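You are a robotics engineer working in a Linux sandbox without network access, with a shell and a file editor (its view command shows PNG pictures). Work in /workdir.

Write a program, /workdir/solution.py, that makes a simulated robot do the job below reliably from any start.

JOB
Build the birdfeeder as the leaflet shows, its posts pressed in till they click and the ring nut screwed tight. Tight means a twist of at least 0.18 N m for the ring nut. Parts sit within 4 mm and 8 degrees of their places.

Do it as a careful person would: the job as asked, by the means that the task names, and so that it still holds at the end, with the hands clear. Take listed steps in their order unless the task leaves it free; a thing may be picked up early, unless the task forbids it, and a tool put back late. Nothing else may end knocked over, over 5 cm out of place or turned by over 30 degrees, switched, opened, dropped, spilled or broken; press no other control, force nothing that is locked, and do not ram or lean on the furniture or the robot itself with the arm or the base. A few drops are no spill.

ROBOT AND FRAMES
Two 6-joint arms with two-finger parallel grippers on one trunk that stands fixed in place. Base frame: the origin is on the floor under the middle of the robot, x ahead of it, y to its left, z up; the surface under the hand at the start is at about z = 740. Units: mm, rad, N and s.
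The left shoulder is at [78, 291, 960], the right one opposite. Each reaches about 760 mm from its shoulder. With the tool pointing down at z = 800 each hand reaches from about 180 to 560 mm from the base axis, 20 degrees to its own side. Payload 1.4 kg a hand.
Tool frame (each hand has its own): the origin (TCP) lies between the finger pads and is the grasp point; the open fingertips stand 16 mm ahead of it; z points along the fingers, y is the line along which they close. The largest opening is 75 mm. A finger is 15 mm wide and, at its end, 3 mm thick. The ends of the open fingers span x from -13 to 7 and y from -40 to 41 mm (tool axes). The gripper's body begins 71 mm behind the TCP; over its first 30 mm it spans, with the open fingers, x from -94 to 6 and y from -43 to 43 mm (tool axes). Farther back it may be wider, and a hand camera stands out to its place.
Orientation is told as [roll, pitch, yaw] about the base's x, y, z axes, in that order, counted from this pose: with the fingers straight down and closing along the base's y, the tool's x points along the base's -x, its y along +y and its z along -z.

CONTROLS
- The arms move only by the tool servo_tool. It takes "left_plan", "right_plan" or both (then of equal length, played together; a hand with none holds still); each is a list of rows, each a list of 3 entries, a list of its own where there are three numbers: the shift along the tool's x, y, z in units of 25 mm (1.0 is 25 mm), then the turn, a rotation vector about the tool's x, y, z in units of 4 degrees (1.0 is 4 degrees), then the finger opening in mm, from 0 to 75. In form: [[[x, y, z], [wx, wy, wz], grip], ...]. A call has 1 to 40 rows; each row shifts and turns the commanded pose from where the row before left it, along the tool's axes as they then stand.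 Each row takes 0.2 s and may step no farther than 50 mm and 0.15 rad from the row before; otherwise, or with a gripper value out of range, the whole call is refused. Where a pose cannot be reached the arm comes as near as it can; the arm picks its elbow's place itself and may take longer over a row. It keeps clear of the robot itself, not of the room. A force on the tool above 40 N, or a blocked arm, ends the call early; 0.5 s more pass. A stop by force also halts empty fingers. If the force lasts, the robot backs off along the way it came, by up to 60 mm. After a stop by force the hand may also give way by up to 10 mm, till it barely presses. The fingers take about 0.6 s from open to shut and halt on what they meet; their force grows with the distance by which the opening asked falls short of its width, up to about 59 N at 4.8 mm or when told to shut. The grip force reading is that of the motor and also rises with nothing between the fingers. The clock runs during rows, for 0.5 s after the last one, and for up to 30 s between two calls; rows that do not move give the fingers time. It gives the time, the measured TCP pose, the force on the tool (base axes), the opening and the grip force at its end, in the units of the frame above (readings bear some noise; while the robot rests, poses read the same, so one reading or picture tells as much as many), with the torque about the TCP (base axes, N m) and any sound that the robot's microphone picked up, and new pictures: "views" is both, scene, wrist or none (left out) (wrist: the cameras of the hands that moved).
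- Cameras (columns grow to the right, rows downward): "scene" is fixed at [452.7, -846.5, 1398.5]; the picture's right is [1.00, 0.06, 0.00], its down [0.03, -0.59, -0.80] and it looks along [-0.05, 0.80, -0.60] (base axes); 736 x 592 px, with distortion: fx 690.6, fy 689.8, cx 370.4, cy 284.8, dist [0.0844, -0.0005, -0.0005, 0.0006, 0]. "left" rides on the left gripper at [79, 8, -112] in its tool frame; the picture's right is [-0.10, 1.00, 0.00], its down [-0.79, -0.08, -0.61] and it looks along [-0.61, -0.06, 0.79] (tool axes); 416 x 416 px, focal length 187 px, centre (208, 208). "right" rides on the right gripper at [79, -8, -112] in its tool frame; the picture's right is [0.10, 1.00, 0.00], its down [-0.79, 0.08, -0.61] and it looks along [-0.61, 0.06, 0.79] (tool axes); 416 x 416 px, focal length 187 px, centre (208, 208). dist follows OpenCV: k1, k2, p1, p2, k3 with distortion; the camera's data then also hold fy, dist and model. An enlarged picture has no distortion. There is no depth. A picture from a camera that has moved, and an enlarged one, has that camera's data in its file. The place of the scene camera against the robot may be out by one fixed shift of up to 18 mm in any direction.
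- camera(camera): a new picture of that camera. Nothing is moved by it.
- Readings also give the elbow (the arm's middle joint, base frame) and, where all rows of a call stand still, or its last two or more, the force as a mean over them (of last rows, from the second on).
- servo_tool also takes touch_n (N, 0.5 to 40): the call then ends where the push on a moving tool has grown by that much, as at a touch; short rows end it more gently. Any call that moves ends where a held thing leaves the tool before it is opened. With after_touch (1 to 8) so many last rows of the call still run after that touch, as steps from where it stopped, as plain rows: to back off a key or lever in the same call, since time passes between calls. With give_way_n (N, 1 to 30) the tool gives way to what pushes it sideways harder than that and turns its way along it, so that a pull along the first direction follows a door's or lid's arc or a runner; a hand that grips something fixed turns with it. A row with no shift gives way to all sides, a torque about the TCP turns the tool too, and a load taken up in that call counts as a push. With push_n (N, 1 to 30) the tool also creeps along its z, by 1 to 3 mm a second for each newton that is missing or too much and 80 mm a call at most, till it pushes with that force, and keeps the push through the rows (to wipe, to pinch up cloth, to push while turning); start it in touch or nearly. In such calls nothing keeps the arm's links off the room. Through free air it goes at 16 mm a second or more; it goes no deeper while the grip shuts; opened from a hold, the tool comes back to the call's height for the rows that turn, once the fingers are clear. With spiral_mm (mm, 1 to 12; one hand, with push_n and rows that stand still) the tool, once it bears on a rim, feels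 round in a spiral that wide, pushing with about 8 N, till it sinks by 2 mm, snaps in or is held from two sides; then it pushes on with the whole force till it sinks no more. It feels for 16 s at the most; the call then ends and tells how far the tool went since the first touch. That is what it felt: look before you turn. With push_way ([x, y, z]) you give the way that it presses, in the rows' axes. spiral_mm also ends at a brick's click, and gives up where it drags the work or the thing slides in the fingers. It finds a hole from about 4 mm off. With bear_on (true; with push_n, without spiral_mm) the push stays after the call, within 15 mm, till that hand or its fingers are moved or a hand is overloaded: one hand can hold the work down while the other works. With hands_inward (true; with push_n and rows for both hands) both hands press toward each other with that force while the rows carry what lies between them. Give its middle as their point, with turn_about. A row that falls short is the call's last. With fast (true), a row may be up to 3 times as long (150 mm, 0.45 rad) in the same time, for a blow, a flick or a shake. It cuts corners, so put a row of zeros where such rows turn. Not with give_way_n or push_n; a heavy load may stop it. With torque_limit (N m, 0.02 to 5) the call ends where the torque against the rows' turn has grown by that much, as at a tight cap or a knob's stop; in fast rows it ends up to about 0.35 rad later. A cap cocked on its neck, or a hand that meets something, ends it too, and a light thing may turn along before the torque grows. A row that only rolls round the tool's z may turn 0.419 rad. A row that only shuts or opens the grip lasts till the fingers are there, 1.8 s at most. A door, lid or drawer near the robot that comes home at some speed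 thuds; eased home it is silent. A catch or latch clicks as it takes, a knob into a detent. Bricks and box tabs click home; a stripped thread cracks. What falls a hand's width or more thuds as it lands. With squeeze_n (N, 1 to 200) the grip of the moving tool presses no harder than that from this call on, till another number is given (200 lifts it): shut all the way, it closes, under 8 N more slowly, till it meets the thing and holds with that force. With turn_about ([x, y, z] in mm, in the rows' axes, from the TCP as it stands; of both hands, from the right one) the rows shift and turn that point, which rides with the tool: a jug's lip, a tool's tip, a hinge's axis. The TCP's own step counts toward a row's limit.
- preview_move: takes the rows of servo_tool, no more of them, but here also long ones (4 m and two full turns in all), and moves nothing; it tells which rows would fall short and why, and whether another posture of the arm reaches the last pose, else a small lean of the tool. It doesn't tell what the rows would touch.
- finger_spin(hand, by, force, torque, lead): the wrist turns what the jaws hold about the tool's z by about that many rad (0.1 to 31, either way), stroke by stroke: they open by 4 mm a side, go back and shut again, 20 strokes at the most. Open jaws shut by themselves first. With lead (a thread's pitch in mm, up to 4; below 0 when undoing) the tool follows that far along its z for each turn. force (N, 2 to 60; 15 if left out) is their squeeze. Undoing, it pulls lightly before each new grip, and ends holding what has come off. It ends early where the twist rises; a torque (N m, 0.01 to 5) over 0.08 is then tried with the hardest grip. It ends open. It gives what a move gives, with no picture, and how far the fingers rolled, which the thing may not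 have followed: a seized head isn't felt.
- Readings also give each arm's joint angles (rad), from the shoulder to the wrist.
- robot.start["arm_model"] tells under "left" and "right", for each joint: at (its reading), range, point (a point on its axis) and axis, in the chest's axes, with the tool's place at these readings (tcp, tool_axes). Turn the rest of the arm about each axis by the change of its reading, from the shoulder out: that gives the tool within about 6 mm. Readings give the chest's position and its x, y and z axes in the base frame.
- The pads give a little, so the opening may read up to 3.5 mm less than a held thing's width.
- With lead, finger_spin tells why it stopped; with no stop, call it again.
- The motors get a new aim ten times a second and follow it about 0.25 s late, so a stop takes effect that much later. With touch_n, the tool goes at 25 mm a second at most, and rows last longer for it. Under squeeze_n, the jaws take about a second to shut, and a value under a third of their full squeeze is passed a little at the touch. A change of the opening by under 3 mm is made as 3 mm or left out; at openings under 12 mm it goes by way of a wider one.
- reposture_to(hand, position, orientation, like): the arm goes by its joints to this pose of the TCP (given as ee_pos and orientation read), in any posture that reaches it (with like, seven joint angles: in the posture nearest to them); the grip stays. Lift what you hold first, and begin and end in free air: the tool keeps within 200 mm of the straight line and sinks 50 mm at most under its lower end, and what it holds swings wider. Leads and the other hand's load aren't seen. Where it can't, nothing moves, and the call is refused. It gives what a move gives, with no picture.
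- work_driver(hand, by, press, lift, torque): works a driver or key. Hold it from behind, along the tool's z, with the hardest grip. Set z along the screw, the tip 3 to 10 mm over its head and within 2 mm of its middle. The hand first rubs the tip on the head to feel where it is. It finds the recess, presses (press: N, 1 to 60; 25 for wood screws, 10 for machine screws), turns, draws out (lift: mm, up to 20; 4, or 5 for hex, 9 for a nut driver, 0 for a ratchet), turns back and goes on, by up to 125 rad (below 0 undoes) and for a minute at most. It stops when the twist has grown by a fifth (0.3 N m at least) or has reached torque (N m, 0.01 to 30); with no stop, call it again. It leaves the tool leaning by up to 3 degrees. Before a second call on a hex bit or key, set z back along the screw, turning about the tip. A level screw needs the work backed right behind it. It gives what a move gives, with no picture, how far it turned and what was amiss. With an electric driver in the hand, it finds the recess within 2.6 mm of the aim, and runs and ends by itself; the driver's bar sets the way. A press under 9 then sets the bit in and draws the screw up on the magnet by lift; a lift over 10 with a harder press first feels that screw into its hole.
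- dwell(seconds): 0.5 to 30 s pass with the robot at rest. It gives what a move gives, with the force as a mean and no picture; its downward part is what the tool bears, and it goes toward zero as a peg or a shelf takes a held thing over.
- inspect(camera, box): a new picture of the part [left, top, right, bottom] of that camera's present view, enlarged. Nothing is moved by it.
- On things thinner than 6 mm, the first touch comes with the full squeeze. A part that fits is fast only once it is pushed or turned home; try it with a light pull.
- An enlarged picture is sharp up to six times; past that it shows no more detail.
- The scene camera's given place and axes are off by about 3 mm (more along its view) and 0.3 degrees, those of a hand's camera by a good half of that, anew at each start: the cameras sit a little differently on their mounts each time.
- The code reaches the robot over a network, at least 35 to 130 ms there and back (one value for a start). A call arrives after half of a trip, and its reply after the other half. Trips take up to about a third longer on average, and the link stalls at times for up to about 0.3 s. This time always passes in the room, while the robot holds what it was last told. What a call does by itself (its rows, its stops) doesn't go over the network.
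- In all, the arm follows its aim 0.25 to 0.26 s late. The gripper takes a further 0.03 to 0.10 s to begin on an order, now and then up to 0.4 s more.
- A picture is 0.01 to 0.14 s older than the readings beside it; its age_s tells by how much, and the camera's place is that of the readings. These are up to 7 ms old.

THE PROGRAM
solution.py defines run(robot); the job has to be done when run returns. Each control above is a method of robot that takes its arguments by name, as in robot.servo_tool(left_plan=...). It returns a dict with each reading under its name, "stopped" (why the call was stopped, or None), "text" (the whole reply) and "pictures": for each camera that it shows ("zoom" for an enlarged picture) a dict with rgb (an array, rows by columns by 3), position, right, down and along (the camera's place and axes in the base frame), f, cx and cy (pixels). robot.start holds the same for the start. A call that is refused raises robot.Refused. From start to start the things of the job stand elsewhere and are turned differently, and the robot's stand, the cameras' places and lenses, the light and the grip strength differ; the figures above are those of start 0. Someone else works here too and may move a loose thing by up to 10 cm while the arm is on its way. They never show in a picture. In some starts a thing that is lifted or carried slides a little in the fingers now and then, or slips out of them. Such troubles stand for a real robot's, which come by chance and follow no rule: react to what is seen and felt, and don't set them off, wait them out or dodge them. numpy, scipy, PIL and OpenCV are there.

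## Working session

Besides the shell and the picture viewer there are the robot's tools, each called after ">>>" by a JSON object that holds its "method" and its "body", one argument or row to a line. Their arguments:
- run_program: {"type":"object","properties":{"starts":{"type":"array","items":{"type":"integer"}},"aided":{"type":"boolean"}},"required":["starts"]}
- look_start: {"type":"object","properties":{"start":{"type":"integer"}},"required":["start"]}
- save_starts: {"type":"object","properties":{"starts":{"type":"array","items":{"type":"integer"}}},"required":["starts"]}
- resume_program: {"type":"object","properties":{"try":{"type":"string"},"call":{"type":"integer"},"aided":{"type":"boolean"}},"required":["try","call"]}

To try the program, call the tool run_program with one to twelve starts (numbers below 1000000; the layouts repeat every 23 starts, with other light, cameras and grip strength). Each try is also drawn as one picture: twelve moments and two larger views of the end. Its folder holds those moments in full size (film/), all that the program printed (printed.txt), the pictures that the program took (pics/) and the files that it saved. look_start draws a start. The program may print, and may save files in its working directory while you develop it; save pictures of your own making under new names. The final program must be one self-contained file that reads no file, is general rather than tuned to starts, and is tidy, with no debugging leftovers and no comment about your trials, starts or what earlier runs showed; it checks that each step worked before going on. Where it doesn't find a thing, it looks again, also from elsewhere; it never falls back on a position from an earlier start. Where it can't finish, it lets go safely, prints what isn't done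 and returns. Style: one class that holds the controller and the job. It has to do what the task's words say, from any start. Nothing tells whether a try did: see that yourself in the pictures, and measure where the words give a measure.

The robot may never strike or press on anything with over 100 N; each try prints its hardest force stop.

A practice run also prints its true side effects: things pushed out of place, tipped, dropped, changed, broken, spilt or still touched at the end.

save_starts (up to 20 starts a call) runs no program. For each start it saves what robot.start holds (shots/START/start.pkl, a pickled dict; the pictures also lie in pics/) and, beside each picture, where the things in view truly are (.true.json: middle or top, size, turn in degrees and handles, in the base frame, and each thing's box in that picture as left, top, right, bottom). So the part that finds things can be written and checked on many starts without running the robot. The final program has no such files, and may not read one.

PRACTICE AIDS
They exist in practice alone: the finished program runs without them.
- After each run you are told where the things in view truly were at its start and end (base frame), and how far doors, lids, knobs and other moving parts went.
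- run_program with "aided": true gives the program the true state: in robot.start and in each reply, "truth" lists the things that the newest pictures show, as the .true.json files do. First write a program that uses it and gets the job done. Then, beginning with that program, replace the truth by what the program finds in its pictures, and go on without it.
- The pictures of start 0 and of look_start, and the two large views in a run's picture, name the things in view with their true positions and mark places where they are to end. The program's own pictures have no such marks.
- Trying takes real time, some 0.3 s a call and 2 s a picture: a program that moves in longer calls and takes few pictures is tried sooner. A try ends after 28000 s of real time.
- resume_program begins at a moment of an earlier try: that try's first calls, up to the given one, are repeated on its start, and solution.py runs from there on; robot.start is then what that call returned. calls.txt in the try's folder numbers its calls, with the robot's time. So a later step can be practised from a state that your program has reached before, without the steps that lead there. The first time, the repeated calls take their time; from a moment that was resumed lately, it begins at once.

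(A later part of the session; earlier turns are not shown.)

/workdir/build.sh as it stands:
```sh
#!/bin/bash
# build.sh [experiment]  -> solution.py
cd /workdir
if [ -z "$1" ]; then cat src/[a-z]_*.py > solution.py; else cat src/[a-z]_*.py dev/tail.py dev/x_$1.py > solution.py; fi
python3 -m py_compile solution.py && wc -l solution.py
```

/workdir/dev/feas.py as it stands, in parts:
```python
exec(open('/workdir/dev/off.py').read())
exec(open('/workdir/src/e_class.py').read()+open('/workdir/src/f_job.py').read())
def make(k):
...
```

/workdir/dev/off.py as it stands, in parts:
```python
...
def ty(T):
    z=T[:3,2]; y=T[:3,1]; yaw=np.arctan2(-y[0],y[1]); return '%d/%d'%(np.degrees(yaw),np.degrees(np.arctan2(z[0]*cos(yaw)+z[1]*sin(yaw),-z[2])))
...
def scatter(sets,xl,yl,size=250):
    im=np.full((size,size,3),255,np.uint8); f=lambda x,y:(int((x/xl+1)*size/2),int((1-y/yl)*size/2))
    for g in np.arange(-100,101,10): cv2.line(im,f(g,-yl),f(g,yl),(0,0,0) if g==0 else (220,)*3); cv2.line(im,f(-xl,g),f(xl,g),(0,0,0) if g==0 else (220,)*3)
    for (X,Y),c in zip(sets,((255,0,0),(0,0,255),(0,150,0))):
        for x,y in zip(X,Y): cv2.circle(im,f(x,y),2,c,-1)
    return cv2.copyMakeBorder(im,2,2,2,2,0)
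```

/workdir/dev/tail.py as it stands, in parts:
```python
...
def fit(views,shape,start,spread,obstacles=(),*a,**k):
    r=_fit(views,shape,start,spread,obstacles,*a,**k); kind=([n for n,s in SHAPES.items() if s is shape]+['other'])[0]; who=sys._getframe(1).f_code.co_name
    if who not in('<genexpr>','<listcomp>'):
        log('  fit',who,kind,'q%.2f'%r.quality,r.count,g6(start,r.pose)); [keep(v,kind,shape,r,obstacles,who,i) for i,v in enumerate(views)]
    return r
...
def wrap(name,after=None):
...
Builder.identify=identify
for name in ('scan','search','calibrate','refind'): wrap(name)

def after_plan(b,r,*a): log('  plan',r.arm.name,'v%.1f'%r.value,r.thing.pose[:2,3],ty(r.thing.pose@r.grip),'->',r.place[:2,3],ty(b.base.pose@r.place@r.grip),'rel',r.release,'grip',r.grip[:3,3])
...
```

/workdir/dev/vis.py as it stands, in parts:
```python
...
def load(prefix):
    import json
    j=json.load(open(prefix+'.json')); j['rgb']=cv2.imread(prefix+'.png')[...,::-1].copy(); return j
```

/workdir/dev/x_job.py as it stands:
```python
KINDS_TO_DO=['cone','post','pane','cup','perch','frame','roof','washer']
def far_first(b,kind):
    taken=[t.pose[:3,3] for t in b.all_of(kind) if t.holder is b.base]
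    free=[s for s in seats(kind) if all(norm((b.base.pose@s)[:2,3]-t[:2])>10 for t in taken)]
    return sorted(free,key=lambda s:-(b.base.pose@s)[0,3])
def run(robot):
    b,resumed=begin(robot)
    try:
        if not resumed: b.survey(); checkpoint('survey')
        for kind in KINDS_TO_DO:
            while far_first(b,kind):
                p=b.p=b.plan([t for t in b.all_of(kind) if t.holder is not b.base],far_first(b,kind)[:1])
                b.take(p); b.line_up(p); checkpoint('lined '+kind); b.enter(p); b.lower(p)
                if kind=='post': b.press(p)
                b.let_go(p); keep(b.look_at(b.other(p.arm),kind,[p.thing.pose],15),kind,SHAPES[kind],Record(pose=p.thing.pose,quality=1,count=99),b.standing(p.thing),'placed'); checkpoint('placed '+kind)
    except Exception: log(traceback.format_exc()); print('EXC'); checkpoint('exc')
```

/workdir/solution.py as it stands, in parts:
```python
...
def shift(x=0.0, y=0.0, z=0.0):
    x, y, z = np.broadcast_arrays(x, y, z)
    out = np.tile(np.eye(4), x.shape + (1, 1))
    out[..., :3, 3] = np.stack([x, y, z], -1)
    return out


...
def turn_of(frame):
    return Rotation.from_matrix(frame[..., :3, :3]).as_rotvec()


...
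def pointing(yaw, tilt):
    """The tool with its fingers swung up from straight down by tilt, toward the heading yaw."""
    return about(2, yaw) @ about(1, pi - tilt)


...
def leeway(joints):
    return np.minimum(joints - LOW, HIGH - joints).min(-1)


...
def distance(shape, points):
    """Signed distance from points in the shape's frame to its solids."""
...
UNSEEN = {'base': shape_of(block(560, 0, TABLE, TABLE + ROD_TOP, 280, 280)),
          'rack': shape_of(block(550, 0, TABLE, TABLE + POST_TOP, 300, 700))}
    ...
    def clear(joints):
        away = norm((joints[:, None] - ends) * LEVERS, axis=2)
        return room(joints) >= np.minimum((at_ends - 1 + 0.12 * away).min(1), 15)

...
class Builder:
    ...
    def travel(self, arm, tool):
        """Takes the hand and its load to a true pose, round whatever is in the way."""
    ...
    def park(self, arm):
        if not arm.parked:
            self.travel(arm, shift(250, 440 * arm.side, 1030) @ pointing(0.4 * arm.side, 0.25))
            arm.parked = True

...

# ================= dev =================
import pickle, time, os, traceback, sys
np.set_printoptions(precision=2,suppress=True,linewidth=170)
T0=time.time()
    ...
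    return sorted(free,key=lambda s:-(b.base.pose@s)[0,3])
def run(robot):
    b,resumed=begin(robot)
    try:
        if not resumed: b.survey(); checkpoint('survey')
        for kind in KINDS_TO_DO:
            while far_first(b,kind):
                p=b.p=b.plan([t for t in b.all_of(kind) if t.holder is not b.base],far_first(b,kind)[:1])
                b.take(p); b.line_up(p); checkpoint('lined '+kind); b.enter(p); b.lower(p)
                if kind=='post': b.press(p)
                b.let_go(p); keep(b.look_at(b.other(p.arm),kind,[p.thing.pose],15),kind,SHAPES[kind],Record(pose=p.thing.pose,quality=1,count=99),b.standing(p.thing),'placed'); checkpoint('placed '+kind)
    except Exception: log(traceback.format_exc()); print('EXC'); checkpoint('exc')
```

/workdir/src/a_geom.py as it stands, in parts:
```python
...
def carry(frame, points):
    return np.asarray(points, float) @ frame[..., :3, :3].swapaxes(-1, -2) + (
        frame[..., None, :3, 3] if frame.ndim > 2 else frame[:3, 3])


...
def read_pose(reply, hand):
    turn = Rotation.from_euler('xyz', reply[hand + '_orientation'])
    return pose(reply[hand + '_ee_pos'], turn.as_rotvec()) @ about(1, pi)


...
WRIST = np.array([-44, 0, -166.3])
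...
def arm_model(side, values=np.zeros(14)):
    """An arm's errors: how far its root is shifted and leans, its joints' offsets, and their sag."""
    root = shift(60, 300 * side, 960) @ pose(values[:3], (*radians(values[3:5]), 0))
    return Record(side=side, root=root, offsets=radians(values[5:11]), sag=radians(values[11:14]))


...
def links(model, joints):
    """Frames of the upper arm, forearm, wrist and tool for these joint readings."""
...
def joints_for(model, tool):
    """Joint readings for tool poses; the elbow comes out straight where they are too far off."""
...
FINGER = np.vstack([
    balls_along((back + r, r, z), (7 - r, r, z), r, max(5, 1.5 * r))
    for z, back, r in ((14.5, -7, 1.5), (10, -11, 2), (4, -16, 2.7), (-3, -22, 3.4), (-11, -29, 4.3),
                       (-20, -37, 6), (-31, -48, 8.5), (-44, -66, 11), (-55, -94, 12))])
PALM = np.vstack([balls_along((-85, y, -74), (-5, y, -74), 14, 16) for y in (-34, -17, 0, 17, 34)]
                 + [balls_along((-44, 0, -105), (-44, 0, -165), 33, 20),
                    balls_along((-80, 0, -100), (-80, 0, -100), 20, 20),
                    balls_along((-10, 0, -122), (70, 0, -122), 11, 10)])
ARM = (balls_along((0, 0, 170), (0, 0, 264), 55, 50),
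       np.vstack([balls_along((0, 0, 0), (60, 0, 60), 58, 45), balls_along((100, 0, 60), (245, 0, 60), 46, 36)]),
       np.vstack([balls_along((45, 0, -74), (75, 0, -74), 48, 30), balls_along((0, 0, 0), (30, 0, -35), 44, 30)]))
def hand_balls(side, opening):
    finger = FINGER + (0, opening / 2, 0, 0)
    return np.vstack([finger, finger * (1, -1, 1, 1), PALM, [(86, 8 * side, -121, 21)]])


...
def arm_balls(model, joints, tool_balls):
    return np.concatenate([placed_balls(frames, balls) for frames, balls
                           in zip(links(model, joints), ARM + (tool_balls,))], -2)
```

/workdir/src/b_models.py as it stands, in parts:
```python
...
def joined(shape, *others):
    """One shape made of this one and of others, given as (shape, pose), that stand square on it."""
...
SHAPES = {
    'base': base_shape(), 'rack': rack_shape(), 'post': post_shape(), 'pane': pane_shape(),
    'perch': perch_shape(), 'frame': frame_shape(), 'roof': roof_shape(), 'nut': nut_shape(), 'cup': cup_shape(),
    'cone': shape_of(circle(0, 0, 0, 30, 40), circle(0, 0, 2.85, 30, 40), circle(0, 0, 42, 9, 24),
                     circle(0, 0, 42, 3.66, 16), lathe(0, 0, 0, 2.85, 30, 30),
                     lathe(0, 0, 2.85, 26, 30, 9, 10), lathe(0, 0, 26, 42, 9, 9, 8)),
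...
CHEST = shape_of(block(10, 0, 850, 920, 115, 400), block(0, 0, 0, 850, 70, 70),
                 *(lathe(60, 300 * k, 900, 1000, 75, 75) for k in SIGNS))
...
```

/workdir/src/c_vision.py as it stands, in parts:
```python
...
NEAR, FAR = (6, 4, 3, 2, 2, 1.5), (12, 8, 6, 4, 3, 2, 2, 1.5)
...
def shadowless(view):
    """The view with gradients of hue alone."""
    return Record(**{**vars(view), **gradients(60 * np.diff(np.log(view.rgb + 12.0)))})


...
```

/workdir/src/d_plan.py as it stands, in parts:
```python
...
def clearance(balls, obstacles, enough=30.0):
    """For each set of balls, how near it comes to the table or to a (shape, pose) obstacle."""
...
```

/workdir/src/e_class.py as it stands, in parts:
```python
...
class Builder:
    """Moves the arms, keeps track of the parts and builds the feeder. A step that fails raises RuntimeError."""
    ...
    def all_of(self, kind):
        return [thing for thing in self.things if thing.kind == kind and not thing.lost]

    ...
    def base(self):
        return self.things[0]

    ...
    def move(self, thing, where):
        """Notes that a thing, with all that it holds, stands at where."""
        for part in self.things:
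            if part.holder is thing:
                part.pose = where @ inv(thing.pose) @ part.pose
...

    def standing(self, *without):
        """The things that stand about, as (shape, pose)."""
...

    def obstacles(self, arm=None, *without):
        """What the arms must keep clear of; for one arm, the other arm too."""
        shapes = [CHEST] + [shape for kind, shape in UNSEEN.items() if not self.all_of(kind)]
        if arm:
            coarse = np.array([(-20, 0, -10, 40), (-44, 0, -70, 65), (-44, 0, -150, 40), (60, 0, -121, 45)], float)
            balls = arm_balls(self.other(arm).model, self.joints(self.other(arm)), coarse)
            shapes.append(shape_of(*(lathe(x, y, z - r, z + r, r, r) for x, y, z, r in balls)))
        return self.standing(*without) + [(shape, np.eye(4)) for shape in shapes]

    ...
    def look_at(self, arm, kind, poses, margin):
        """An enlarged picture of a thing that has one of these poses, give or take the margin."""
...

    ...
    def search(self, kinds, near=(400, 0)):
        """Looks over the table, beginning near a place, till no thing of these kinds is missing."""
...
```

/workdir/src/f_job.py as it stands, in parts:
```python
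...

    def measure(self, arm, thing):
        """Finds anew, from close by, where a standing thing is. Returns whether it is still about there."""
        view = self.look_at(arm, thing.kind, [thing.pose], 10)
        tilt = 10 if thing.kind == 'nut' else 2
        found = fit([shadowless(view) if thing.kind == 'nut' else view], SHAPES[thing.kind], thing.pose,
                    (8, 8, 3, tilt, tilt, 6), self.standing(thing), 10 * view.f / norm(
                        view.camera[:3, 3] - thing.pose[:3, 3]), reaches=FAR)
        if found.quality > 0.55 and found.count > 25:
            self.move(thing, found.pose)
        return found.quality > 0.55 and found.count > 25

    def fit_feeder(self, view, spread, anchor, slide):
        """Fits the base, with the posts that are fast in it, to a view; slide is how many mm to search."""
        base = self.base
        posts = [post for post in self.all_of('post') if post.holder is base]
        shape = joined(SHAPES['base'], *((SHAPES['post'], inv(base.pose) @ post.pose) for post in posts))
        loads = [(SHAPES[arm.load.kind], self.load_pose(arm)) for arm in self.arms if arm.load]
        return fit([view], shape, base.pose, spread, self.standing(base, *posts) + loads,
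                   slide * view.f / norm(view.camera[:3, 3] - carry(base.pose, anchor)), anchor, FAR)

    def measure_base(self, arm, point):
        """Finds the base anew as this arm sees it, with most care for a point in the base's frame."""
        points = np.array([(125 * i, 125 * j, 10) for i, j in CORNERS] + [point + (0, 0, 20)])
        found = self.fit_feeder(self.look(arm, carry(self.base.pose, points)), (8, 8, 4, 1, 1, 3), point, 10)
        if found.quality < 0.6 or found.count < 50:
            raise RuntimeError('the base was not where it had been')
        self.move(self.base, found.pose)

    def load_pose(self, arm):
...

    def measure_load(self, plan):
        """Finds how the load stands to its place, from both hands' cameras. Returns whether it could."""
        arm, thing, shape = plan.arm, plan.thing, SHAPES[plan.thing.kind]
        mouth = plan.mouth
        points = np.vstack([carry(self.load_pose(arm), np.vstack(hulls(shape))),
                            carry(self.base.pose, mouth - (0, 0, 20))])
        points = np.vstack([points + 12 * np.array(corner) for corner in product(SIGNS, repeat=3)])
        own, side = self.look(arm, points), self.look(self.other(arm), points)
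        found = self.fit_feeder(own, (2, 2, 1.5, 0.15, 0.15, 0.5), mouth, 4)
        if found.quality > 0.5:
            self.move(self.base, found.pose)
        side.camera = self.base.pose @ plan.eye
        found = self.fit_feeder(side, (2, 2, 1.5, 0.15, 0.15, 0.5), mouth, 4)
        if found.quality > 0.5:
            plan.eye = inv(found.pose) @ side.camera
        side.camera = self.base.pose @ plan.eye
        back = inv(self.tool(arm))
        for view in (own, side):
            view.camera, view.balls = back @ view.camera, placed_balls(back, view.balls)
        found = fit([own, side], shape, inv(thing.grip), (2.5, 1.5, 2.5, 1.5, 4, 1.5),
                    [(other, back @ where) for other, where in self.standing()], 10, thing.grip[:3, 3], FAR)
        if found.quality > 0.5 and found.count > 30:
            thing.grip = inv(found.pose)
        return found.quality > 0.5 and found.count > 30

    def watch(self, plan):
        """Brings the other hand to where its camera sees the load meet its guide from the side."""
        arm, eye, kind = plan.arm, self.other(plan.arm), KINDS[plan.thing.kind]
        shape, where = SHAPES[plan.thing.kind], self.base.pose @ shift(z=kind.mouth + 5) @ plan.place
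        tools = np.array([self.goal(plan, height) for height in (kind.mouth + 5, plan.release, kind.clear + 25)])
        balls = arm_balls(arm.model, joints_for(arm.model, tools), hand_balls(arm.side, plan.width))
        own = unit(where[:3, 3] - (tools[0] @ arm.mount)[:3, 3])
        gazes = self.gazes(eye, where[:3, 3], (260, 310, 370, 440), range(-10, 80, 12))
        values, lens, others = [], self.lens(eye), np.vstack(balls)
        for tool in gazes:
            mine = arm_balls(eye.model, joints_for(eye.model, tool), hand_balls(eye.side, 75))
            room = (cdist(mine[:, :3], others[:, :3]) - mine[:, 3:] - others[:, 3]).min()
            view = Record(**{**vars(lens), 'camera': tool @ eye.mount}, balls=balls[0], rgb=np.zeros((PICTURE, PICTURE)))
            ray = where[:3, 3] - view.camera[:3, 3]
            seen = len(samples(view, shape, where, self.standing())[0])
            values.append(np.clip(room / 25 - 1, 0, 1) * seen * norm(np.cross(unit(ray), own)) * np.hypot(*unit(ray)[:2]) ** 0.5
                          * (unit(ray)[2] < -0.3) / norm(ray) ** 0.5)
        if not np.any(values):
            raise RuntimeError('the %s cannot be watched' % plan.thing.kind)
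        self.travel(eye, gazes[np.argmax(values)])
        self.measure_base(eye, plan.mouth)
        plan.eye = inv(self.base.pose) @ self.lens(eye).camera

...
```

View /workdir/pics/a.png

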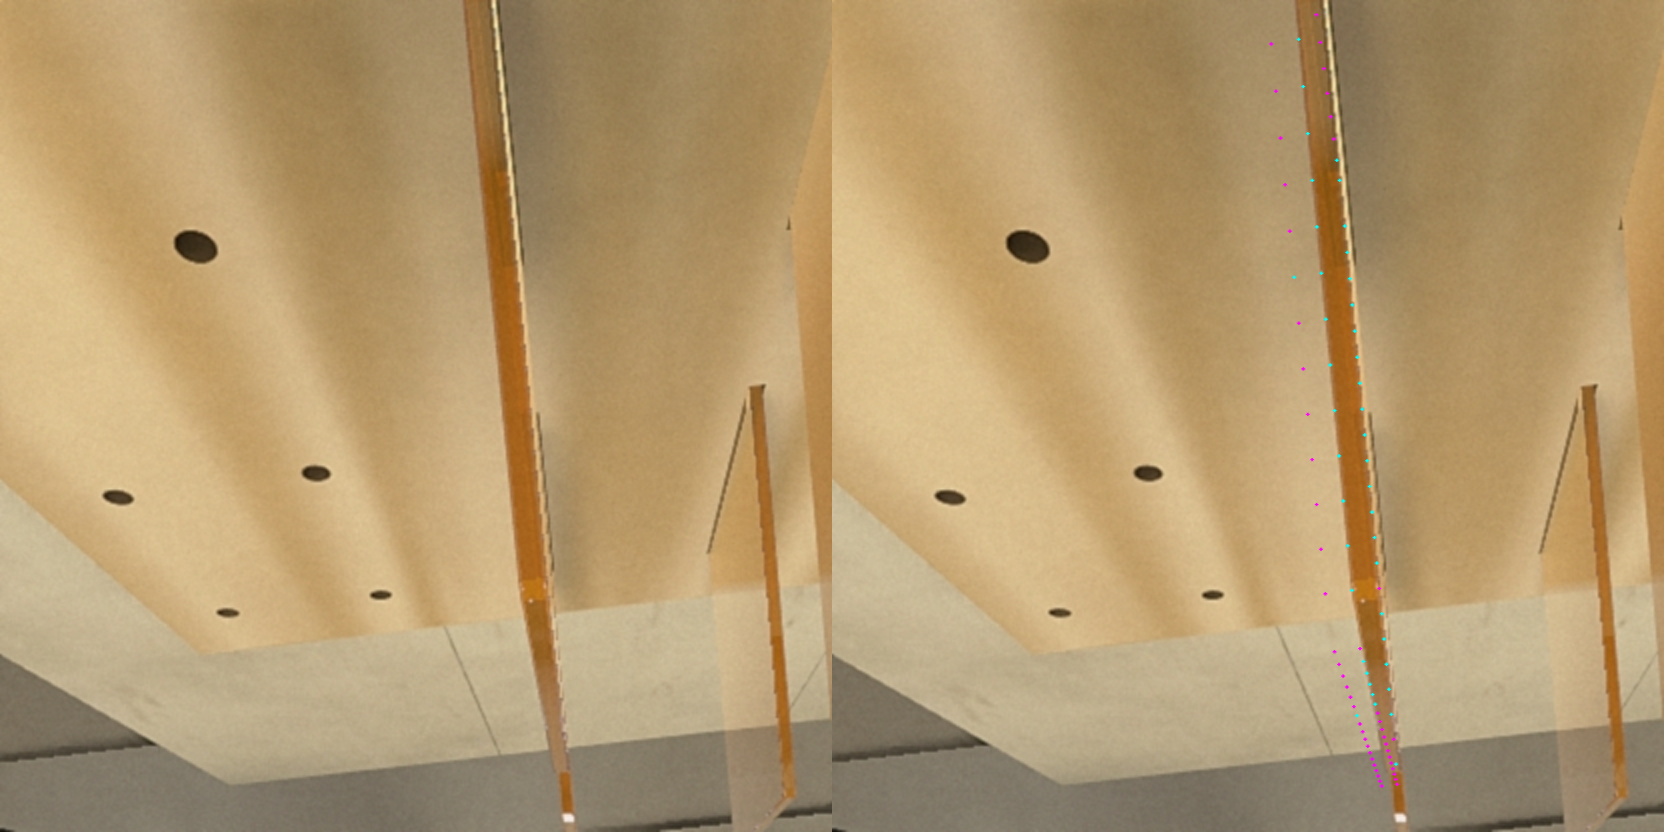

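```bash
cd /workdir && python3 - <<'E'
def sub(f,a,b):
    s=open(f).read(); assert a in s,(f,a); open(f,'w').write(s.replace(a,b,1))
sub('src/e_class.py','''    def obstacles(self, arm=None, *without):''','''    def screens(self, *without):
        """The standing things that can't be seen through."""
        return self.standing(*without, *self.all_of('pane'))

    def whole(self, thing):
        """A thing's shape together with the parts that stand firmly in it, and all of these things."""
        kinds = ('post', 'pane') if thing.kind == 'rack' else ('post',)
        parts = [part for part in self.things if part.holder is thing and part.kind in kinds]
        return joined(SHAPES[thing.kind], *((SHAPES[part.kind], inv(thing.pose) @ part.pose) for part in parts)), [thing] + parts

    def obstacles(self, arm=None, *without):''')
s=open('src/f_job.py').read()
a=s.index("    def measure(self, arm, thing):"); b=s.index("    def measure_base(")
s=s[:a]+'''    def measure(self, arm, thing):
        """Finds anew, from close by, where a standing thing is. Returns whether it is still about there."""
        anchor = carry(inv((thing.holder or thing).pose) @ thing.pose, SHAPES[thing.kind].middle)
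        thing = thing.holder or thing
        shape, parts = self.whole(thing)
        view = self.look_at(arm, thing.kind, [thing.pose], 10)
        tilt = {'nut': 10, 'rack': 1}.get(thing.kind, 2)
        found = fit([shadowless(view) if thing.kind == 'nut' else view], shape, thing.pose,
                    (8, 8, 3, tilt, tilt, 6), self.screens(*parts), 10 * view.f / norm(
                        view.camera[:3, 3] - carry(thing.pose, anchor)), anchor, FAR)
        if found.quality > 0.55 and found.count > 25:
            self.move(thing, found.pose)
        return found.quality > 0.55 and found.count > 25

    def fit_feeder(self, view, spread, anchor, slide):
        """Fits the base, with the posts that are fast in it, to a view; slide is how many mm to search."""
        shape, parts = self.whole(self.base)
        loads = [(SHAPES[arm.load.kind], self.load_pose(arm)) for arm in self.arms if arm.load and arm.load.kind != 'pane']
        return fit([view], shape, self.base.pose, spread, self.screens(*parts) + loads,
                   slide * view.f / norm(view.camera[:3, 3] - carry(self.base.pose, anchor)), anchor, FAR)

'''+s[b:]
s=s.replace("for other, where in self.standing()], 10","for other, where in self.screens()], 10").replace("shape, where, self.standing())[0])","shape, where, self.screens())[0])")
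open('src/f_job.py','w').write(s)
sub('dev/tail.py',"for name in ('scan','search','calibrate','refind'): wrap(name)","for name in ('scan','search','calibrate','refind'): wrap(name)\nNO_REFIND=True")
sub('dev/x_job.py',"    try:\n","    try:\n        if resumed: Builder.refind=lambda *a: 1/0\n")
E
./build.sh job
```

```text
1567 solution.py
```

>>> {"method": "resume_program", "body": {
  "try": "020_start0",
  "call": 344
}}

```text
start 0: the program ran to its end; ended at 716 s after 131 calls; force stops 0; side effects: none; picture: runs/022_start0/film.png
truly, at the start (base frame, mm): birdfeeder base middle [435.0, 100.0, 851.0], turned -90.0 degrees; seed cone middle [310.0, 356.0, 761.0], turned 91.0 degrees; amber pane middle [468.0, -137.0, 798.0], turned -91.0 degrees; bird perch middle [251.0, -178.0, 761.0], turned -146.0 degrees; amber pane middle [467.0, -261.0, 798.0], turned -91.0 degrees; bird perch middle [589.0, 35.0, 761.0], turned -104.0 degrees; amber pane middle [416.0, -137.0, 798.0], turned -91.0 degrees; bird perch middle [252.0, 0.0, 761.0], turned -43.0 degrees; amber pane middle [415.0, -261.0, 798.0], turned -91.0 degrees; bird perch middle [654.0, -365.0, 761.0], turned -112.0 degrees; jelly cup middle [609.0, 178.0, 753.0], turned 144.0 degrees; jelly cup middle [259.0, 202.0, 753.0], turned -123.0 degrees; top frame middle [291.0, 491.0, 746.0], turned -169.0 degrees; birdfeeder roof middle [606.0, 424.0, 773.0], turned -77.0 degrees; roof washer middle [252.0, 98.0, 742.0], turned 177.0 degrees; corner post middle [526.0, -95.0, 812.0], turned -91.0 degrees
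truly, at the end (base frame, mm): birdfeeder base middle [437.0, 102.0, 851.0], turned -90.0 degrees; seed cone middle [437.0, 102.0, 769.0], turned 166.0 degrees; amber pane middle [437.0, 147.0, 818.0], turned 0.0 degrees; bird perch middle [251.0, -178.0, 761.0], turned -146.0 degrees; amber pane middle [392.0, 103.0, 818.0], turned -90.0 degrees; bird perch middle [589.0, 35.0, 761.0], turned -104.0 degrees; amber pane middle [482.0, 101.0, 818.0], turned -91.0 degrees; bird perch middle [252.0, 0.0, 761.0], turned -43.0 degrees; amber pane middle [436.0, 57.0, 818.0], turned 180.0 degrees; bird perch middle [654.0, -365.0, 761.0], turned -112.0 degrees; jelly cup middle [609.0, 178.0, 753.0], turned 144.0 degrees; jelly cup middle [259.0, 202.0, 753.0], turned -123.0 degrees; top frame middle [291.0, 491.0, 746.0], turned -169.0 degrees; birdfeeder roof middle [606.0, 424.0, 773.0], turned -77.0 degrees; roof washer middle [252.0, 98.0, 742.0], turned 177.0 degrees; corner post middle [482.0, 147.0, 816.0], turned 180.0 degrees
EXC
```

```bash
cd /workdir; cut -c1-150 runs/022_start0/log.txt | grep -v "fit_feeder\|measure_load $\|-> None\|CHECKPOINT lined\|line_up\|offset\|watch $\|take $\|plan  $" | sed 's/ lag.*//' | head -130; tail -4 runs/022_start0/log.txt | cut -c1-170
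```

```text
[344 508s 0w] resumed 020_start0 344 508.1 [array([ 0.2, -0.1, -0.1]), array([ 0.3,  0.1, -0.1])]
[344 508s 0w]   plan left v11.1 [ 413.91 -135.45] -90/54/0 -> [ 0. 45.] -89/54/0 rel 12.818181818181813 grip [ 3.81  0.   98.91]
[347 522s 13w]   fit measure other q0.85 331 [ 3.2  -3.35 -0.03  0.17  0.62 -1.23]
[354 530s 22w]   held 2.1 [-0.29  0.   -0.31  0.   -0.   -0.  ]
[357 538s 35w]   eye [-168.35 -163.66  240.69] 43/50/0
[360 538s 39w]   fit measure_load pane q0.80 126 [-0.39 -0.11  1.53  0.08 -0.31  0.1 ]
[360 538s 39w]   seen True [ -0.18  -5.84 142.25] rot [-0.17 -0.01  1.22] F [-3.2, -1.0, -2.0]
[361 541s 41w]     glide<reach [ -2.3   -2.43 130.54] rot [0.16 0.27 0.42] F [-3.1, 0.2, -0.2]
[363 541s 43w]   fit measure_load pane q0.85 137 [ 0.23  0.26 -0.4  -0.29  0.   -0.26]
[363 541s 43w]   seen True [ -1.55  -1.33 129.59] rot [0.15 0.29 0.65] F [-3.1, 0.2, -0.2]
[363 541s 43w] enter 
[364 543s 46w]     creep<settle [ -0.52  -0.32 122.1 ] rot [ 0.24  0.04 -0.06] F [-5.5, -0.4, -2.3]
[365 544s 48w]     creep<settle [ -0.53  -0.1  122.4 ] rot [ 0.25 -0.03 -0.14] F [-4.4, 0.3, -1.8]
[366 545s 50w]     creep<settle [  0.91   0.43 122.98] rot [-0.2  -0.13 -0.13] F [0.2, -0.3, -1.5]
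[367 547s 52w]     creep<settle [  1.05  -0.3  123.15] rot [-0.16  0.   -0.14] F [-3.1, -1.3, -2.6]
[368 548s 53w]     creep<settle [  0.46  -0.32 124.91] rot [-0.16  0.07 -0.23] F [-1.1, -1.1, -1.0]
[369 552s 60w]     glide<enter [  0.65  -1.69 104.95] rot [-0.58  0.26 -0.18] F [3.9, -0.1, 1.1]
[369 552s 60w] lower 
[370 556s 69w]     glide<reach [ 1.38 -1.43 13.72] rot [-0.85  0.12 -0.18] F [-0.7, -0.4, 4.2]
[370 556s 69w] let_go 
[373 561s 73w]     glide<reach [ -1.38  -1.32 140.5 ] rot [-0.18  0.23 -0.01] F [-1.9, 0.2, -0.7]
[374 561s 74w] CHECKPOINT placed pane
[374 561s 74w]   plan left v11.1 [ 470.51 -137.79] -91/55/0 -> [-45.   0.] 0/55/0 rel 12.818181818181813 grip [ 3.82  0.   98.9 ]
[377 569s 80w]   fit measure other q0.81 258 [ 0.07 -1.35 -0.64 -0.16 -0.01  0.04]
[388 582s 93w]   held 2.1 [-0.83  0.    0.17 -0.   -0.    0.  ]
[391 592s 108w]   eye [-108.57 -312.81  288.7 ] 69/49/0
[394 592s 112w]   fit measure_load pane q0.76 125 [ 0.33 -0.04 -0.26  0.16 -0.07  0.18]
[394 592s 112w]   seen True [ -5.66  -3.22 136.28] rot [ 0.38  0.79 -0.88] F [2.7, -1.6, 0.7]
[395 595s 114w]     glide<reach [ -4.2   -3.22 127.29] rot [ 0.47  0.68 -0.41] F [1.1, -0.8, -0.1]
[397 595s 116w]   fit measure_load pane q0.72 121 [ 0.66  0.01  0.01 -0.03 -0.18 -0.02]
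[397 595s 116w]   seen True [ -5.63  -3.42 126.18] rot [ 0.52  0.49 -0.13] F [1.1, -0.8, -0.1]
[397 595s 116w] enter 
[398 597s 119w]     creep<settle [ -0.47   1.64 125.3 ] rot [-0.24 -0.52  0.04] F [0.1, 0.5, 1.4]
[399 598s 120w]     creep<settle [  1.3    0.79 123.19] rot [-0.06 -0.23 -0.19] F [0.1, 0.9, 1.4]
[400 599s 122w]     creep<settle [  0.68   0.99 123.65] rot [-0.   -0.11  0.08] F [0.6, -0.1, -0.7]
[401 600s 124w]     creep<settle [  0.49   0.58 124.36] rot [-0.01 -0.11  0.08] F [3.6, -1.5, 1.0]
[402 602s 126w]     creep<settle [ -0.18  -1.51 122.54] rot [ 0.06 -0.05  0.11] F [2.4, -0.6, 0.2]
[403 605s 132w]     glide<enter [ -1.17  -0.38 104.8 ] rot [-0.1   0.18  0.16] F [-0.2, -0.6, 1.9]
[403 605s 132w] lower 
[404 609s 141w]     glide<reach [-0.37 -0.09  9.36] rot [-0.4  -0.02  0.03] F [1.4, -2.0, 1.5]
[404 609s 141w] let_go 
[407 614s 146w]     glide<reach [ -0.65  -0.51 138.43] rot [-0.23  0.05 -0.14] F [-1.5, 1.5, -2.6]
[408 614s 147w] CHECKPOINT placed pane
[408 614s 147w]   plan right v10.7 [ 415.54 -261.87] 88/45/0 -> [45. -0.] 0/45/0 rel 12.818181818181813 grip [-17.21   0.   100.26]
[411 621s 151w]   fit measure other q0.82 260 [-4.03  4.84  0.78  0.29 -0.07  1.37]
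[419 630s 162w]   held 2.1 [-0.66  0.    0.38 -0.   -0.   -0.  ]
[422 640s 177w]   eye [-100.88  322.05  286.96] -72/49/0
[425 640s 181w]   fit measure_load pane q0.75 124 [ 1.49 -0.44 -1.05  0.03  0.03 -0.05]
[425 640s 181w]   seen True [  2.39   0.29 139.83] rot [-0.24  0.7   0.05] F [0.5, 0.7, 0.4]
[426 642s 183w]     glide<reach [  0.11  -2.27 126.75] rot [-0.15  0.61  0.13] F [3.5, 6.1, 0.6]
[428 642s 185w]   fit measure_load pane q0.76 128 [-0.04 -0.08  0.68  0.03 -0.04 -0.05]
[428 642s 185w]   seen True [  0.75  -0.68 125.26] rot [-0.24  0.59 -0.01] F [3.5, 6.1, 0.6]
[428 642s 185w] enter 
[429 644s 187w]     creep<settle [ -0.15  -0.64 123.68] rot [0.26 0.26 0.13] F [3.5, 5.2, 1.2]
[430 645s 189w]     creep<settle [  0.12   0.13 124.21] rot [-0.03 -0.23 -0.11] F [-2.2, -1.8, -1.9]
[431 647s 191w]     creep<settle [ -1.06   1.17 125.52] rot [ 0.17 -0.31 -0.08] F [-2.7, -2.3, -2.0]
[432 648s 193w]     creep<settle [  0.06   0.2  122.87] rot [-0.22 -0.1  -0.09] F [-0.6, -0.6, -0.6]
[433 649s 194w]     creep<settle [  0.48   1.41 123.77] rot [-0.13 -0.11 -0.35] F [-3.9, -5.7, -3.3]
[434 653s 201w]     glide<enter [  2.94   0.38 102.97] rot [-0.36  0.02 -0.37] F [2.8, 5.3, 1.0]
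[434 653s 201w] lower 
[435 657s 209w]     glide<reach [ 2.08 -0.34 12.08] rot [-0.49  0.22 -0.32] F [-1.1, 0.0, 1.6]
[435 657s 209w] let_go 
[438 662s 214w]     glide<reach [ -0.65   1.54 143.96] rot [ 0.06 -0.12 -0.2 ] F [-3.7, -5.5, -3.0]
[439 662s 215w] CHECKPOINT placed pane
[439 662s 215w]   plan right v10.1 [ 464.95 -259.69] 89/45/0 -> [ -0. -45.] 89/44/0 rel 25.63636363636364 grip [ -3.19   0.   100.28]
[442 671s 222w]   fit measure other q0.88 174 [ 1.27 -1.82  1.4  -0.01 -0.21 -0.09]
[449 679s 231w]   held 2.1 [-0.73  0.   -0.57 -0.    0.    0.  ]
[452 686s 243w]   eye [-281.8    56.3   262.67] -11/49/0
[455 686s 246w]   fit measure_load pane q0.87 139 [ 0.7  -0.55 -1.21 -0.04  0.11 -0.11]
[455 686s 246w]   seen True [  1.12  -0.77 144.11] rot [-0.55  0.02  0.11] F [-2.9, -3.0, -1.4]
[456 688s 248w]     glide<reach [  1.49   0.26 128.17] rot [-0.56  0.21  0.02] F [3.7, 2.0, 0.3]
[458 688s 250w]   fit measure_load pane q0.84 141 [ 0.65 -0.03  0.52 -0.01  0.1   0.  ]
[458 688s 250w]   seen True [  1.03  -1.44 126.62] rot [-0.79  0.28  0.17] F [3.7, 2.0, 0.3]
[458 688s 250w] enter 
[459 690s 252w]     creep<settle [ -0.34   0.26 122.7 ] rot [-0.08  0.13  0.14] F [4.2, 3.3, 0.4]
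[460 691s 254w]     creep<settle [ -0.78  -1.1  123.84] rot [ 0.54 -0.08 -0.19] F [4.2, 3.7, 1.5]
[461 692s 256w]     creep<settle [ -2.33   1.18 126.52] rot [ 0.48 -0.12 -0.23] F [-7.6, -4.5, -3.3]
[462 694s 258w]     creep<settle [  0.25   0.23 124.3 ] rot [-0.21 -0.15  0.2 ] F [0.4, 0.8, 0.7]
[463 695s 259w]     creep<settle [  2.17  -2.48 120.09] rot [-0.52  0.32  0.24] F [4.9, 3.4, 1.5]
[464 698s 266w]     glide<enter [  1.02   0.01 105.93] rot [-0.1  -0.32  0.21] F [3.3, 1.8, 1.7]
[464 698s 266w] lower 
[465 702s 276w]     glide<reach [-0.25 -1.34 25.46] rot [-0.17 -0.14  0.43] F [1.7, 0.3, 1.7]
[465 702s 276w] let_go 
[468 706s 281w]     glide<reach [ -2.17   0.58 141.52] rot [ 0.39 -0.47 -0.08] F [-2.7, -3.6, -1.8]
[469 706s 282w] CHECKPOINT placed pane
[469 706s 283w]   plan right v12.6 [265.28 200.17] 46/45/7 -> [ 79. -79.] 75/45/7 rel 0.0 grip [  9.67 -18.6   31.66]
[472 713s 288w]   fit measure other q0.74 74 [-7.61  3.45  2.86  0.39 -0.44 -0.  ]
[473 713s 289w]    reply {'right hand out of reach, approached as far as the arm can': "row 1 (row 1: the arm would meet the robot's body; short by 11
[474 714s 290w]    reply {'right hand out of reach, approached as far as the arm can': "row 1 (row 1: the arm would meet the robot's body; short by 5.
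[475 715s 290w]    reply {'right hand out of reach, approached as far as the arm can': "row 1 (row 1: the arm would meet the robot's body; short by 16
[475 716s 290w] take RAISED the right hand met something
[475 716s 290w] Traceback (most recent call last):
  File "solution.py", line 1564, in run
    ~~~~~~^^^
  File "solution.py", line 1511, in g
    try: r=f(self,*a,**k)
           ~^^^^^^^^^^^^^
  File "solution.py", line 1372, in take
    self.settle(arm, tool, np.zeros(3), 1.0)
    ~~~~~~~~~~~^^^^^^^^^^^^^^^^^^^^^^^^^^^^^
  File "solution.py", line 1043, in settle
    raise RuntimeError('the %s hand met something' % arm.name)
RuntimeError: the right hand met something

[475 716s 290w] CHECKPOINT exc
    raise RuntimeError('the %s hand met something' % arm.name)
RuntimeError: the right hand met something

[475 716s 290w] CHECKPOINT exc
```

```bash
cd /workdir && cat > /tmp/a.py <<'E'
exec(open('/workdir/dev/off.py').read())
M=pickle.load(open('runs/022_start0/moves.pkl','rb'))
m=arm_model(-1)
for x in M[-5:]:
    r=x['r']; T=read_pose(r,'right'); q=joints_for(m,T); L=links(m,q)
    print(x['n'],[v for k,v in r.items() if 'reach' in k],T[:3,3],ty(T),q,r['right_elbow'])
    print('   fore',carry(L[1],[(60,0,60),(245,0,60)]).round().tolist(),'wristc',carry(T,WRIST),'cam',carry(T,(79,-8,-112)),clearance(arm_balls(m,q[None],hand_balls(-1,15)),[(CHEST,np.eye(4))]))
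E
python3 /tmp/a.py; grep -l "robot's body" runs/*/log.txt
```

```text
470 [] [ 390.4  100.  1008.4] 87/45 [ 0.76  0.56  1.12  0.84  1.04 -0.58] [176.9, -189.1, 1183.0]
   fore [[225.0, -144.0, 1237.0], [358.0, -18.0, 1216.0]] wristc [ 389.74   11.85 1156.12] cam [ 392.64  -35.55 1030.07] [30.]
471 [] [275.2 183.6 826.5] 44/45 [ 1.17  0.66  1.76 -0.05  1.74  0.38] [130.0, -133.0, 1169.0]
   fore [[163.0, -55.0, 1164.0], [211.0, 59.0, 1027.0]] wristc [230.98 106.64 973.86] cam [187.95  80.02 849.03] [30.]
473 ["row 1 (row 1: the arm would meet the robot's body; short by 11.0 mm and 0.0 rad)"] [274.8 183.5 825.6] 44/45 [ 1.17  0.66  1.76 -0.05  1.74  0.39] [130.0, -133.0, 1169.0]
   fore [[163.0, -55.0, 1164.0], [210.0, 59.0, 1026.0]] wristc [230.58 106.54 972.96] cam [187.55  79.92 848.13] [30.]
474 ["row 1 (row 1: the arm would meet the robot's body; short by 5.0 mm and 0.0 rad)"] [274.8 183.8 823.9] 44/45 [ 1.17  0.66  1.76 -0.06  1.74  0.39] [129.9, -132.0, 1168.0]
   fore [[163.0, -54.0, 1163.0], [210.0, 59.0, 1024.0]] wristc [230.58 106.84 971.26] cam [187.55  80.22 846.43] [30.]
475 ["row 1 (row 1: the arm would meet the robot's body; short by 16.0 mm and 0.0 rad)"] [274.7 183.8 823.9] 44/45 [ 1.17  0.66  1.76 -0.06  1.74  0.39] [129.9, -132.0, 1168.0]
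   fore [[163.0, -54.0, 1163.0], [210.0, 59.0, 1024.0]] wristc [230.48 106.84 971.26] cam [187.45  80.22 846.43] [30.]
runs/022_start0/log.txt
```

View /workdir/runs/022_start0/film.png

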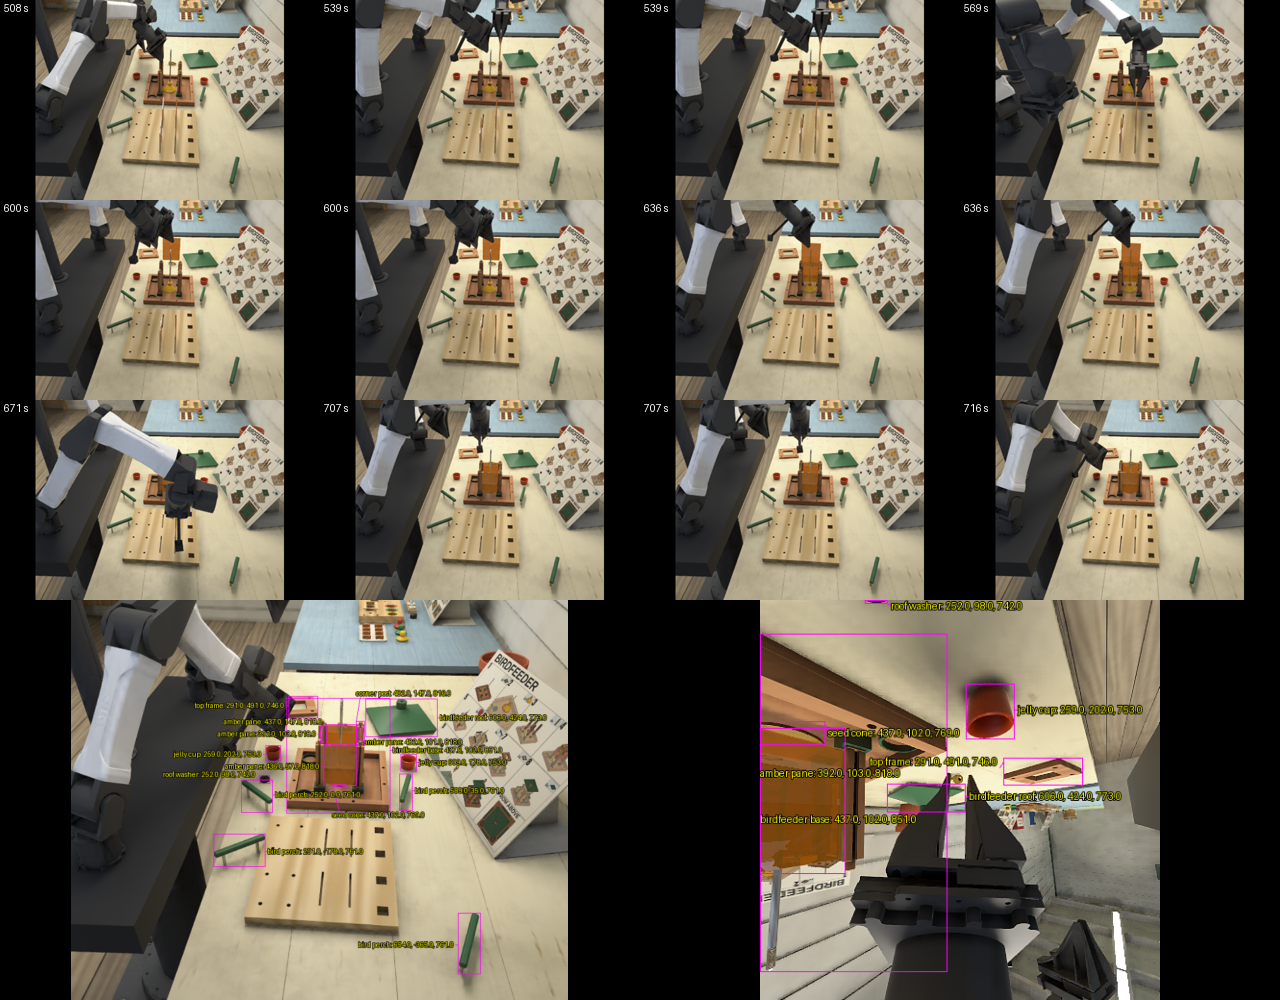

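```bash
cd /workdir && cat > dev/x_body.py <<'E'
def run(robot):
    b=Builder(robot); R=np.random.default_rng(1); out=[]
    for arm in b.arms: b.things=[]; UNSEEN.clear(); b.park(arm)
    for arm in b.arms:
        b.travel(arm,shift(400,200*arm.side,950)@pointing(0,0.2))
        n=0
        while n<330:
            p=np.array([R.uniform(170,380),R.uniform(-250,560)*arm.side,R.uniform(745,980)])
            az=np.arctan2(p[1]-300*arm.side,p[0]-60)
            T=shift(*p)@pointing(az+R.uniform(-1.4,1.4),R.uniform(-0.45,1.5))
            q=joints_for(arm.plain,T)
            if leeway(q)<0.1: continue
            B=arm_balls(arm.plain,q[None],hand_balls(arm.side,30)); c=clearance(B,[(CHEST,np.eye(4))],200)[0]
            B=B[0]; c=(distance(CHEST,B[:,:3])-B[:,3]).min()
            if not -10<c<60 or (B[:,2]-B[:,3]).min()<730: continue
            step=inv(arm.aim)@T; n+=1
            try: r=robot.preview_move(**{arm.name+'_plan':[[list(step[:3,3]/25),list(turn_of(step)/radians(4)),30.0]]})['text']
            except robot.Refused as e: r='REF '+str(e)
            out.append((arm.side,T,c,r))
        b.park(arm)
    pickle.dump(out,open('body.pkl','wb'))
E
./build.sh body; python3 - <<'E'
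s=open('/workdir/solution.py').read()
# no dev wrappers for this experiment
a=s.index('# ================= dev'); b=s.rindex('def run(robot)')
open('/workdir/solution.py','w').write(s[:a]+'import pickle\n'+s[b:])
E
```

```text
1571 solution.py
```

>>> {"method": "run_program", "body": {
  "starts": [0]
}}

```text
start 0: the program ran to its end; ended at 102 s after 666 calls; force stops 0; side effects: none; picture: runs/023_start0/film.png
truly, at the start (base frame, mm): birdfeeder base middle [435.0, 100.0, 851.0], turned -90.0 degrees; seed cone middle [310.0, 356.0, 761.0], turned 91.0 degrees; amber pane middle [468.0, -137.0, 798.0], turned -91.0 degrees; bird perch middle [251.0, -178.0, 761.0], turned -146.0 degrees; amber pane middle [467.0, -261.0, 798.0], turned -91.0 degrees; bird perch middle [589.0, 35.0, 761.0], turned -104.0 degrees; amber pane middle [416.0, -137.0, 798.0], turned -91.0 degrees; bird perch middle [252.0, 0.0, 761.0], turned -43.0 degrees; amber pane middle [415.0, -261.0, 798.0], turned -91.0 degrees; bird perch middle [654.0, -365.0, 761.0], turned -112.0 degrees; jelly cup middle [609.0, 178.0, 753.0], turned 144.0 degrees; jelly cup middle [259.0, 202.0, 753.0], turned -123.0 degrees; top frame middle [291.0, 491.0, 746.0], turned -169.0 degrees; birdfeeder roof middle [606.0, 424.0, 773.0], turned -77.0 degrees; roof washer middle [252.0, 98.0, 742.0], turned 177.0 degrees; corner post middle [526.0, -95.0, 812.0], turned -91.0 degrees
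truly, at the end (base frame, mm): birdfeeder base middle [435.0, 100.0, 851.0], turned -90.0 degrees; seed cone middle [310.0, 356.0, 761.0], turned 91.0 degrees; amber pane middle [468.0, -137.0, 798.0], turned -91.0 degrees; bird perch middle [251.0, -178.0, 761.0], turned -146.0 degrees; amber pane middle [467.0, -261.0, 798.0], turned -91.0 degrees; bird perch middle [589.0, 35.0, 761.0], turned -104.0 degrees; amber pane middle [416.0, -137.0, 798.0], turned -91.0 degrees; bird perch middle [252.0, 0.0, 761.0], turned -43.0 degrees; amber pane middle [415.0, -261.0, 798.0], turned -91.0 degrees; bird perch middle [654.0, -365.0, 761.0], turned -112.0 degrees; jelly cup middle [609.0, 178.0, 753.0], turned 144.0 degrees; jelly cup middle [259.0, 202.0, 753.0], turned -123.0 degrees; top frame middle [291.0, 491.0, 746.0], turned -169.0 degrees; birdfeeder roof middle [606.0, 424.0, 773.0], turned -77.0 degrees; roof washer middle [252.0, 98.0, 742.0], turned 177.0 degrees; corner post middle [526.0, -95.0, 812.0], turned -91.0 degrees
```

```bash
cd /workdir && cat > /tmp/a.py <<'E'
exec(open('/workdir/dev/off.py').read())
import collections,re
D=pickle.load(open('runs/023_start0/body.pkl','rb'))
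print(collections.Counter(re.sub(r'[-\d.]+','#',d[3])[:230] for d in D).most_common(8))
bad=np.array(["body" in d[3] for d in D]); c=np.array([d[2] for d in D])
for lo in range(-10,60,10): print(lo,bad[(c>=lo)&(c<lo+10)].mean().round(2),end='; ')
cam=np.array([carry(d[1],(79,8*d[0],-112)) for d in D]); 
im=[]
for sel in (np.abs(cam[:,1])<150,(np.abs(cam[:,1])>=150)&(np.abs(cam[:,1])<380),np.abs(cam[:,1])>=380):
    im.append(scatter([(cam[sel&~bad,0]-150,cam[sel&~bad,2]-900),(cam[sel&bad,0]-150,cam[sel&bad,2]-900)],150,150,450))
cv2.imwrite('pics/a.png',np.hstack(im))
E
python3 /tmp/a.py
```

```text
[('every row is in reach', 560), ("left hand would fall short: row # (row #: the arm would meet the robot's body; short by # mm and # rad; no clear posture reaches the last pose from here; it does with the tool turned by [#, #, #] rad about the base axes)", 35), ("right hand would fall short: row # (row #: the arm would meet the robot's body; short by # mm and # rad; no clear posture reaches the last pose from here; it does with the tool turned by [#, #, #] rad about the base axes)", 24), ("right hand would fall short: row # (row #: the arm would meet the robot's body; short by # mm and # rad; no clear posture reaches the last pose from here)", 18), ("left hand would fall short: row # (row #: the arm would meet the robot's body; short by # mm and # rad; no clear posture reaches the last pose from here)", 17), ("right hand would fall short: row # (row #: the arm would meet the robot's body; short by # mm and # rad; another posture of the arm reaches the last pose)", 4), ("left hand would fall short: row # (row #: the arm would meet the robot's body; short by # mm and # rad; another posture of the arm reaches the last pose)", 2)]
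-10 0.57; 0 0.44; 10 0.35; 20 0.33; 30 0.13; 40 0.05; 50 0.01; 
```

View /workdir/pics/a.png

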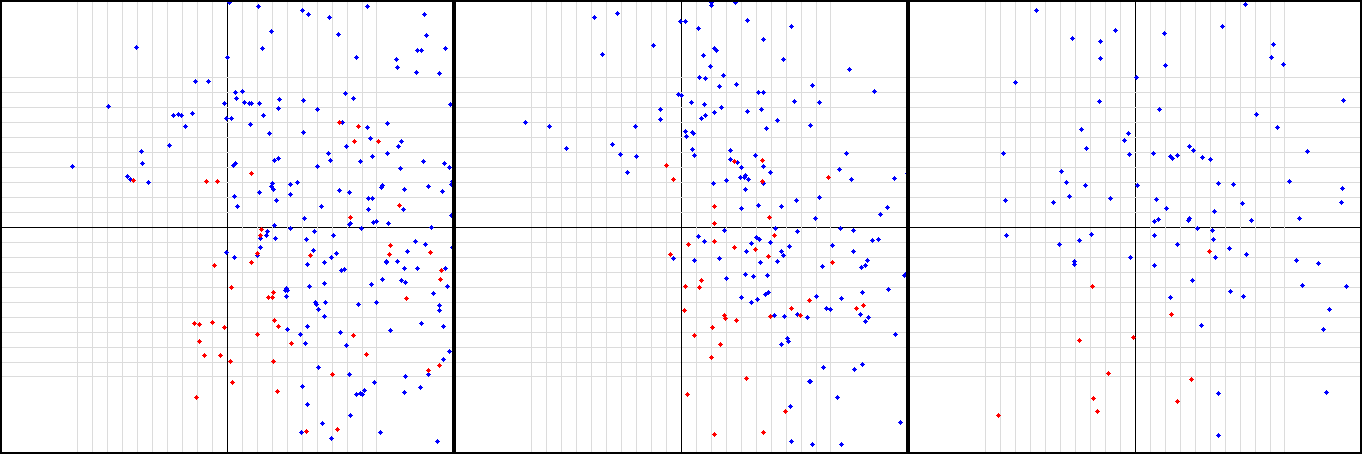

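```bash
cd /workdir && cat > /tmp/a.py <<'E'
exec(open('/workdir/dev/off.py').read())
from scipy.optimize import differential_evolution, minimize
D=pickle.load(open('runs/023_start0/body.pkl','rb'))
bad=np.array(["body" in d[3] for d in D])
B=np.array([arm_balls(arm_model(d[0]),joints_for(arm_model(d[0]),d[1]),hand_balls(d[0],30)) for d in D])
n=np.cumsum([len(ARM[0]),len(ARM[1]),len(ARM[2]),2*len(FINGER),len(PALM),1]); grp=np.searchsorted(n,np.arange(B.shape[1]),'right')
def room(p):
    fx,top,bot,hy,sr,st=p[:6]
    q=np.abs(B[...,:3]-(0,0,(top+bot)/2))-(fx,hy,(top-bot)/2); d=norm(np.maximum(q,0),axis=-1)+np.minimum(q.max(-1),0)
    q=np.stack([np.hypot(B[...,0]-60,np.abs(B[...,1])-300)-sr,B[...,2]-st],-1); d2=norm(np.maximum(q,0),axis=-1)+np.minimum(q.max(-1),0)+np.where(B[...,2]<top-30,100,0)
    return (np.minimum(d,d2)-B[...,3]-np.r_[0,p[6:9],0,p[9]][grp]).min(1)
def loss(p): r=room(p); return np.logaddexp(0,np.where(bad,r,-r)/2).sum()
p0=np.array([150,890,800,400,70,1000,0,0,0,0.])
r=minimize(loss,p0,method='Powell',options=dict(maxiter=12)); p=r.x; print(p,r.fun); R=room(p)
print('bad w/ room',np.sort(R[bad])[-8:],'good',np.sort(R[~bad])[:8])
E
python3 /tmp/a.py
```

```text
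[ 176.86  868.25  775.03  466.87 -104.23 1000.    -43.19  -70.58   -3.89  -19.42] 51.124691432880695
bad w/ room [1.48 2.59 2.6  2.65 3.27 5.25 5.3  6.52] good [-14.24  -9.52  -8.08  -3.9   -1.84  -1.38  -0.99  -0.69]
```

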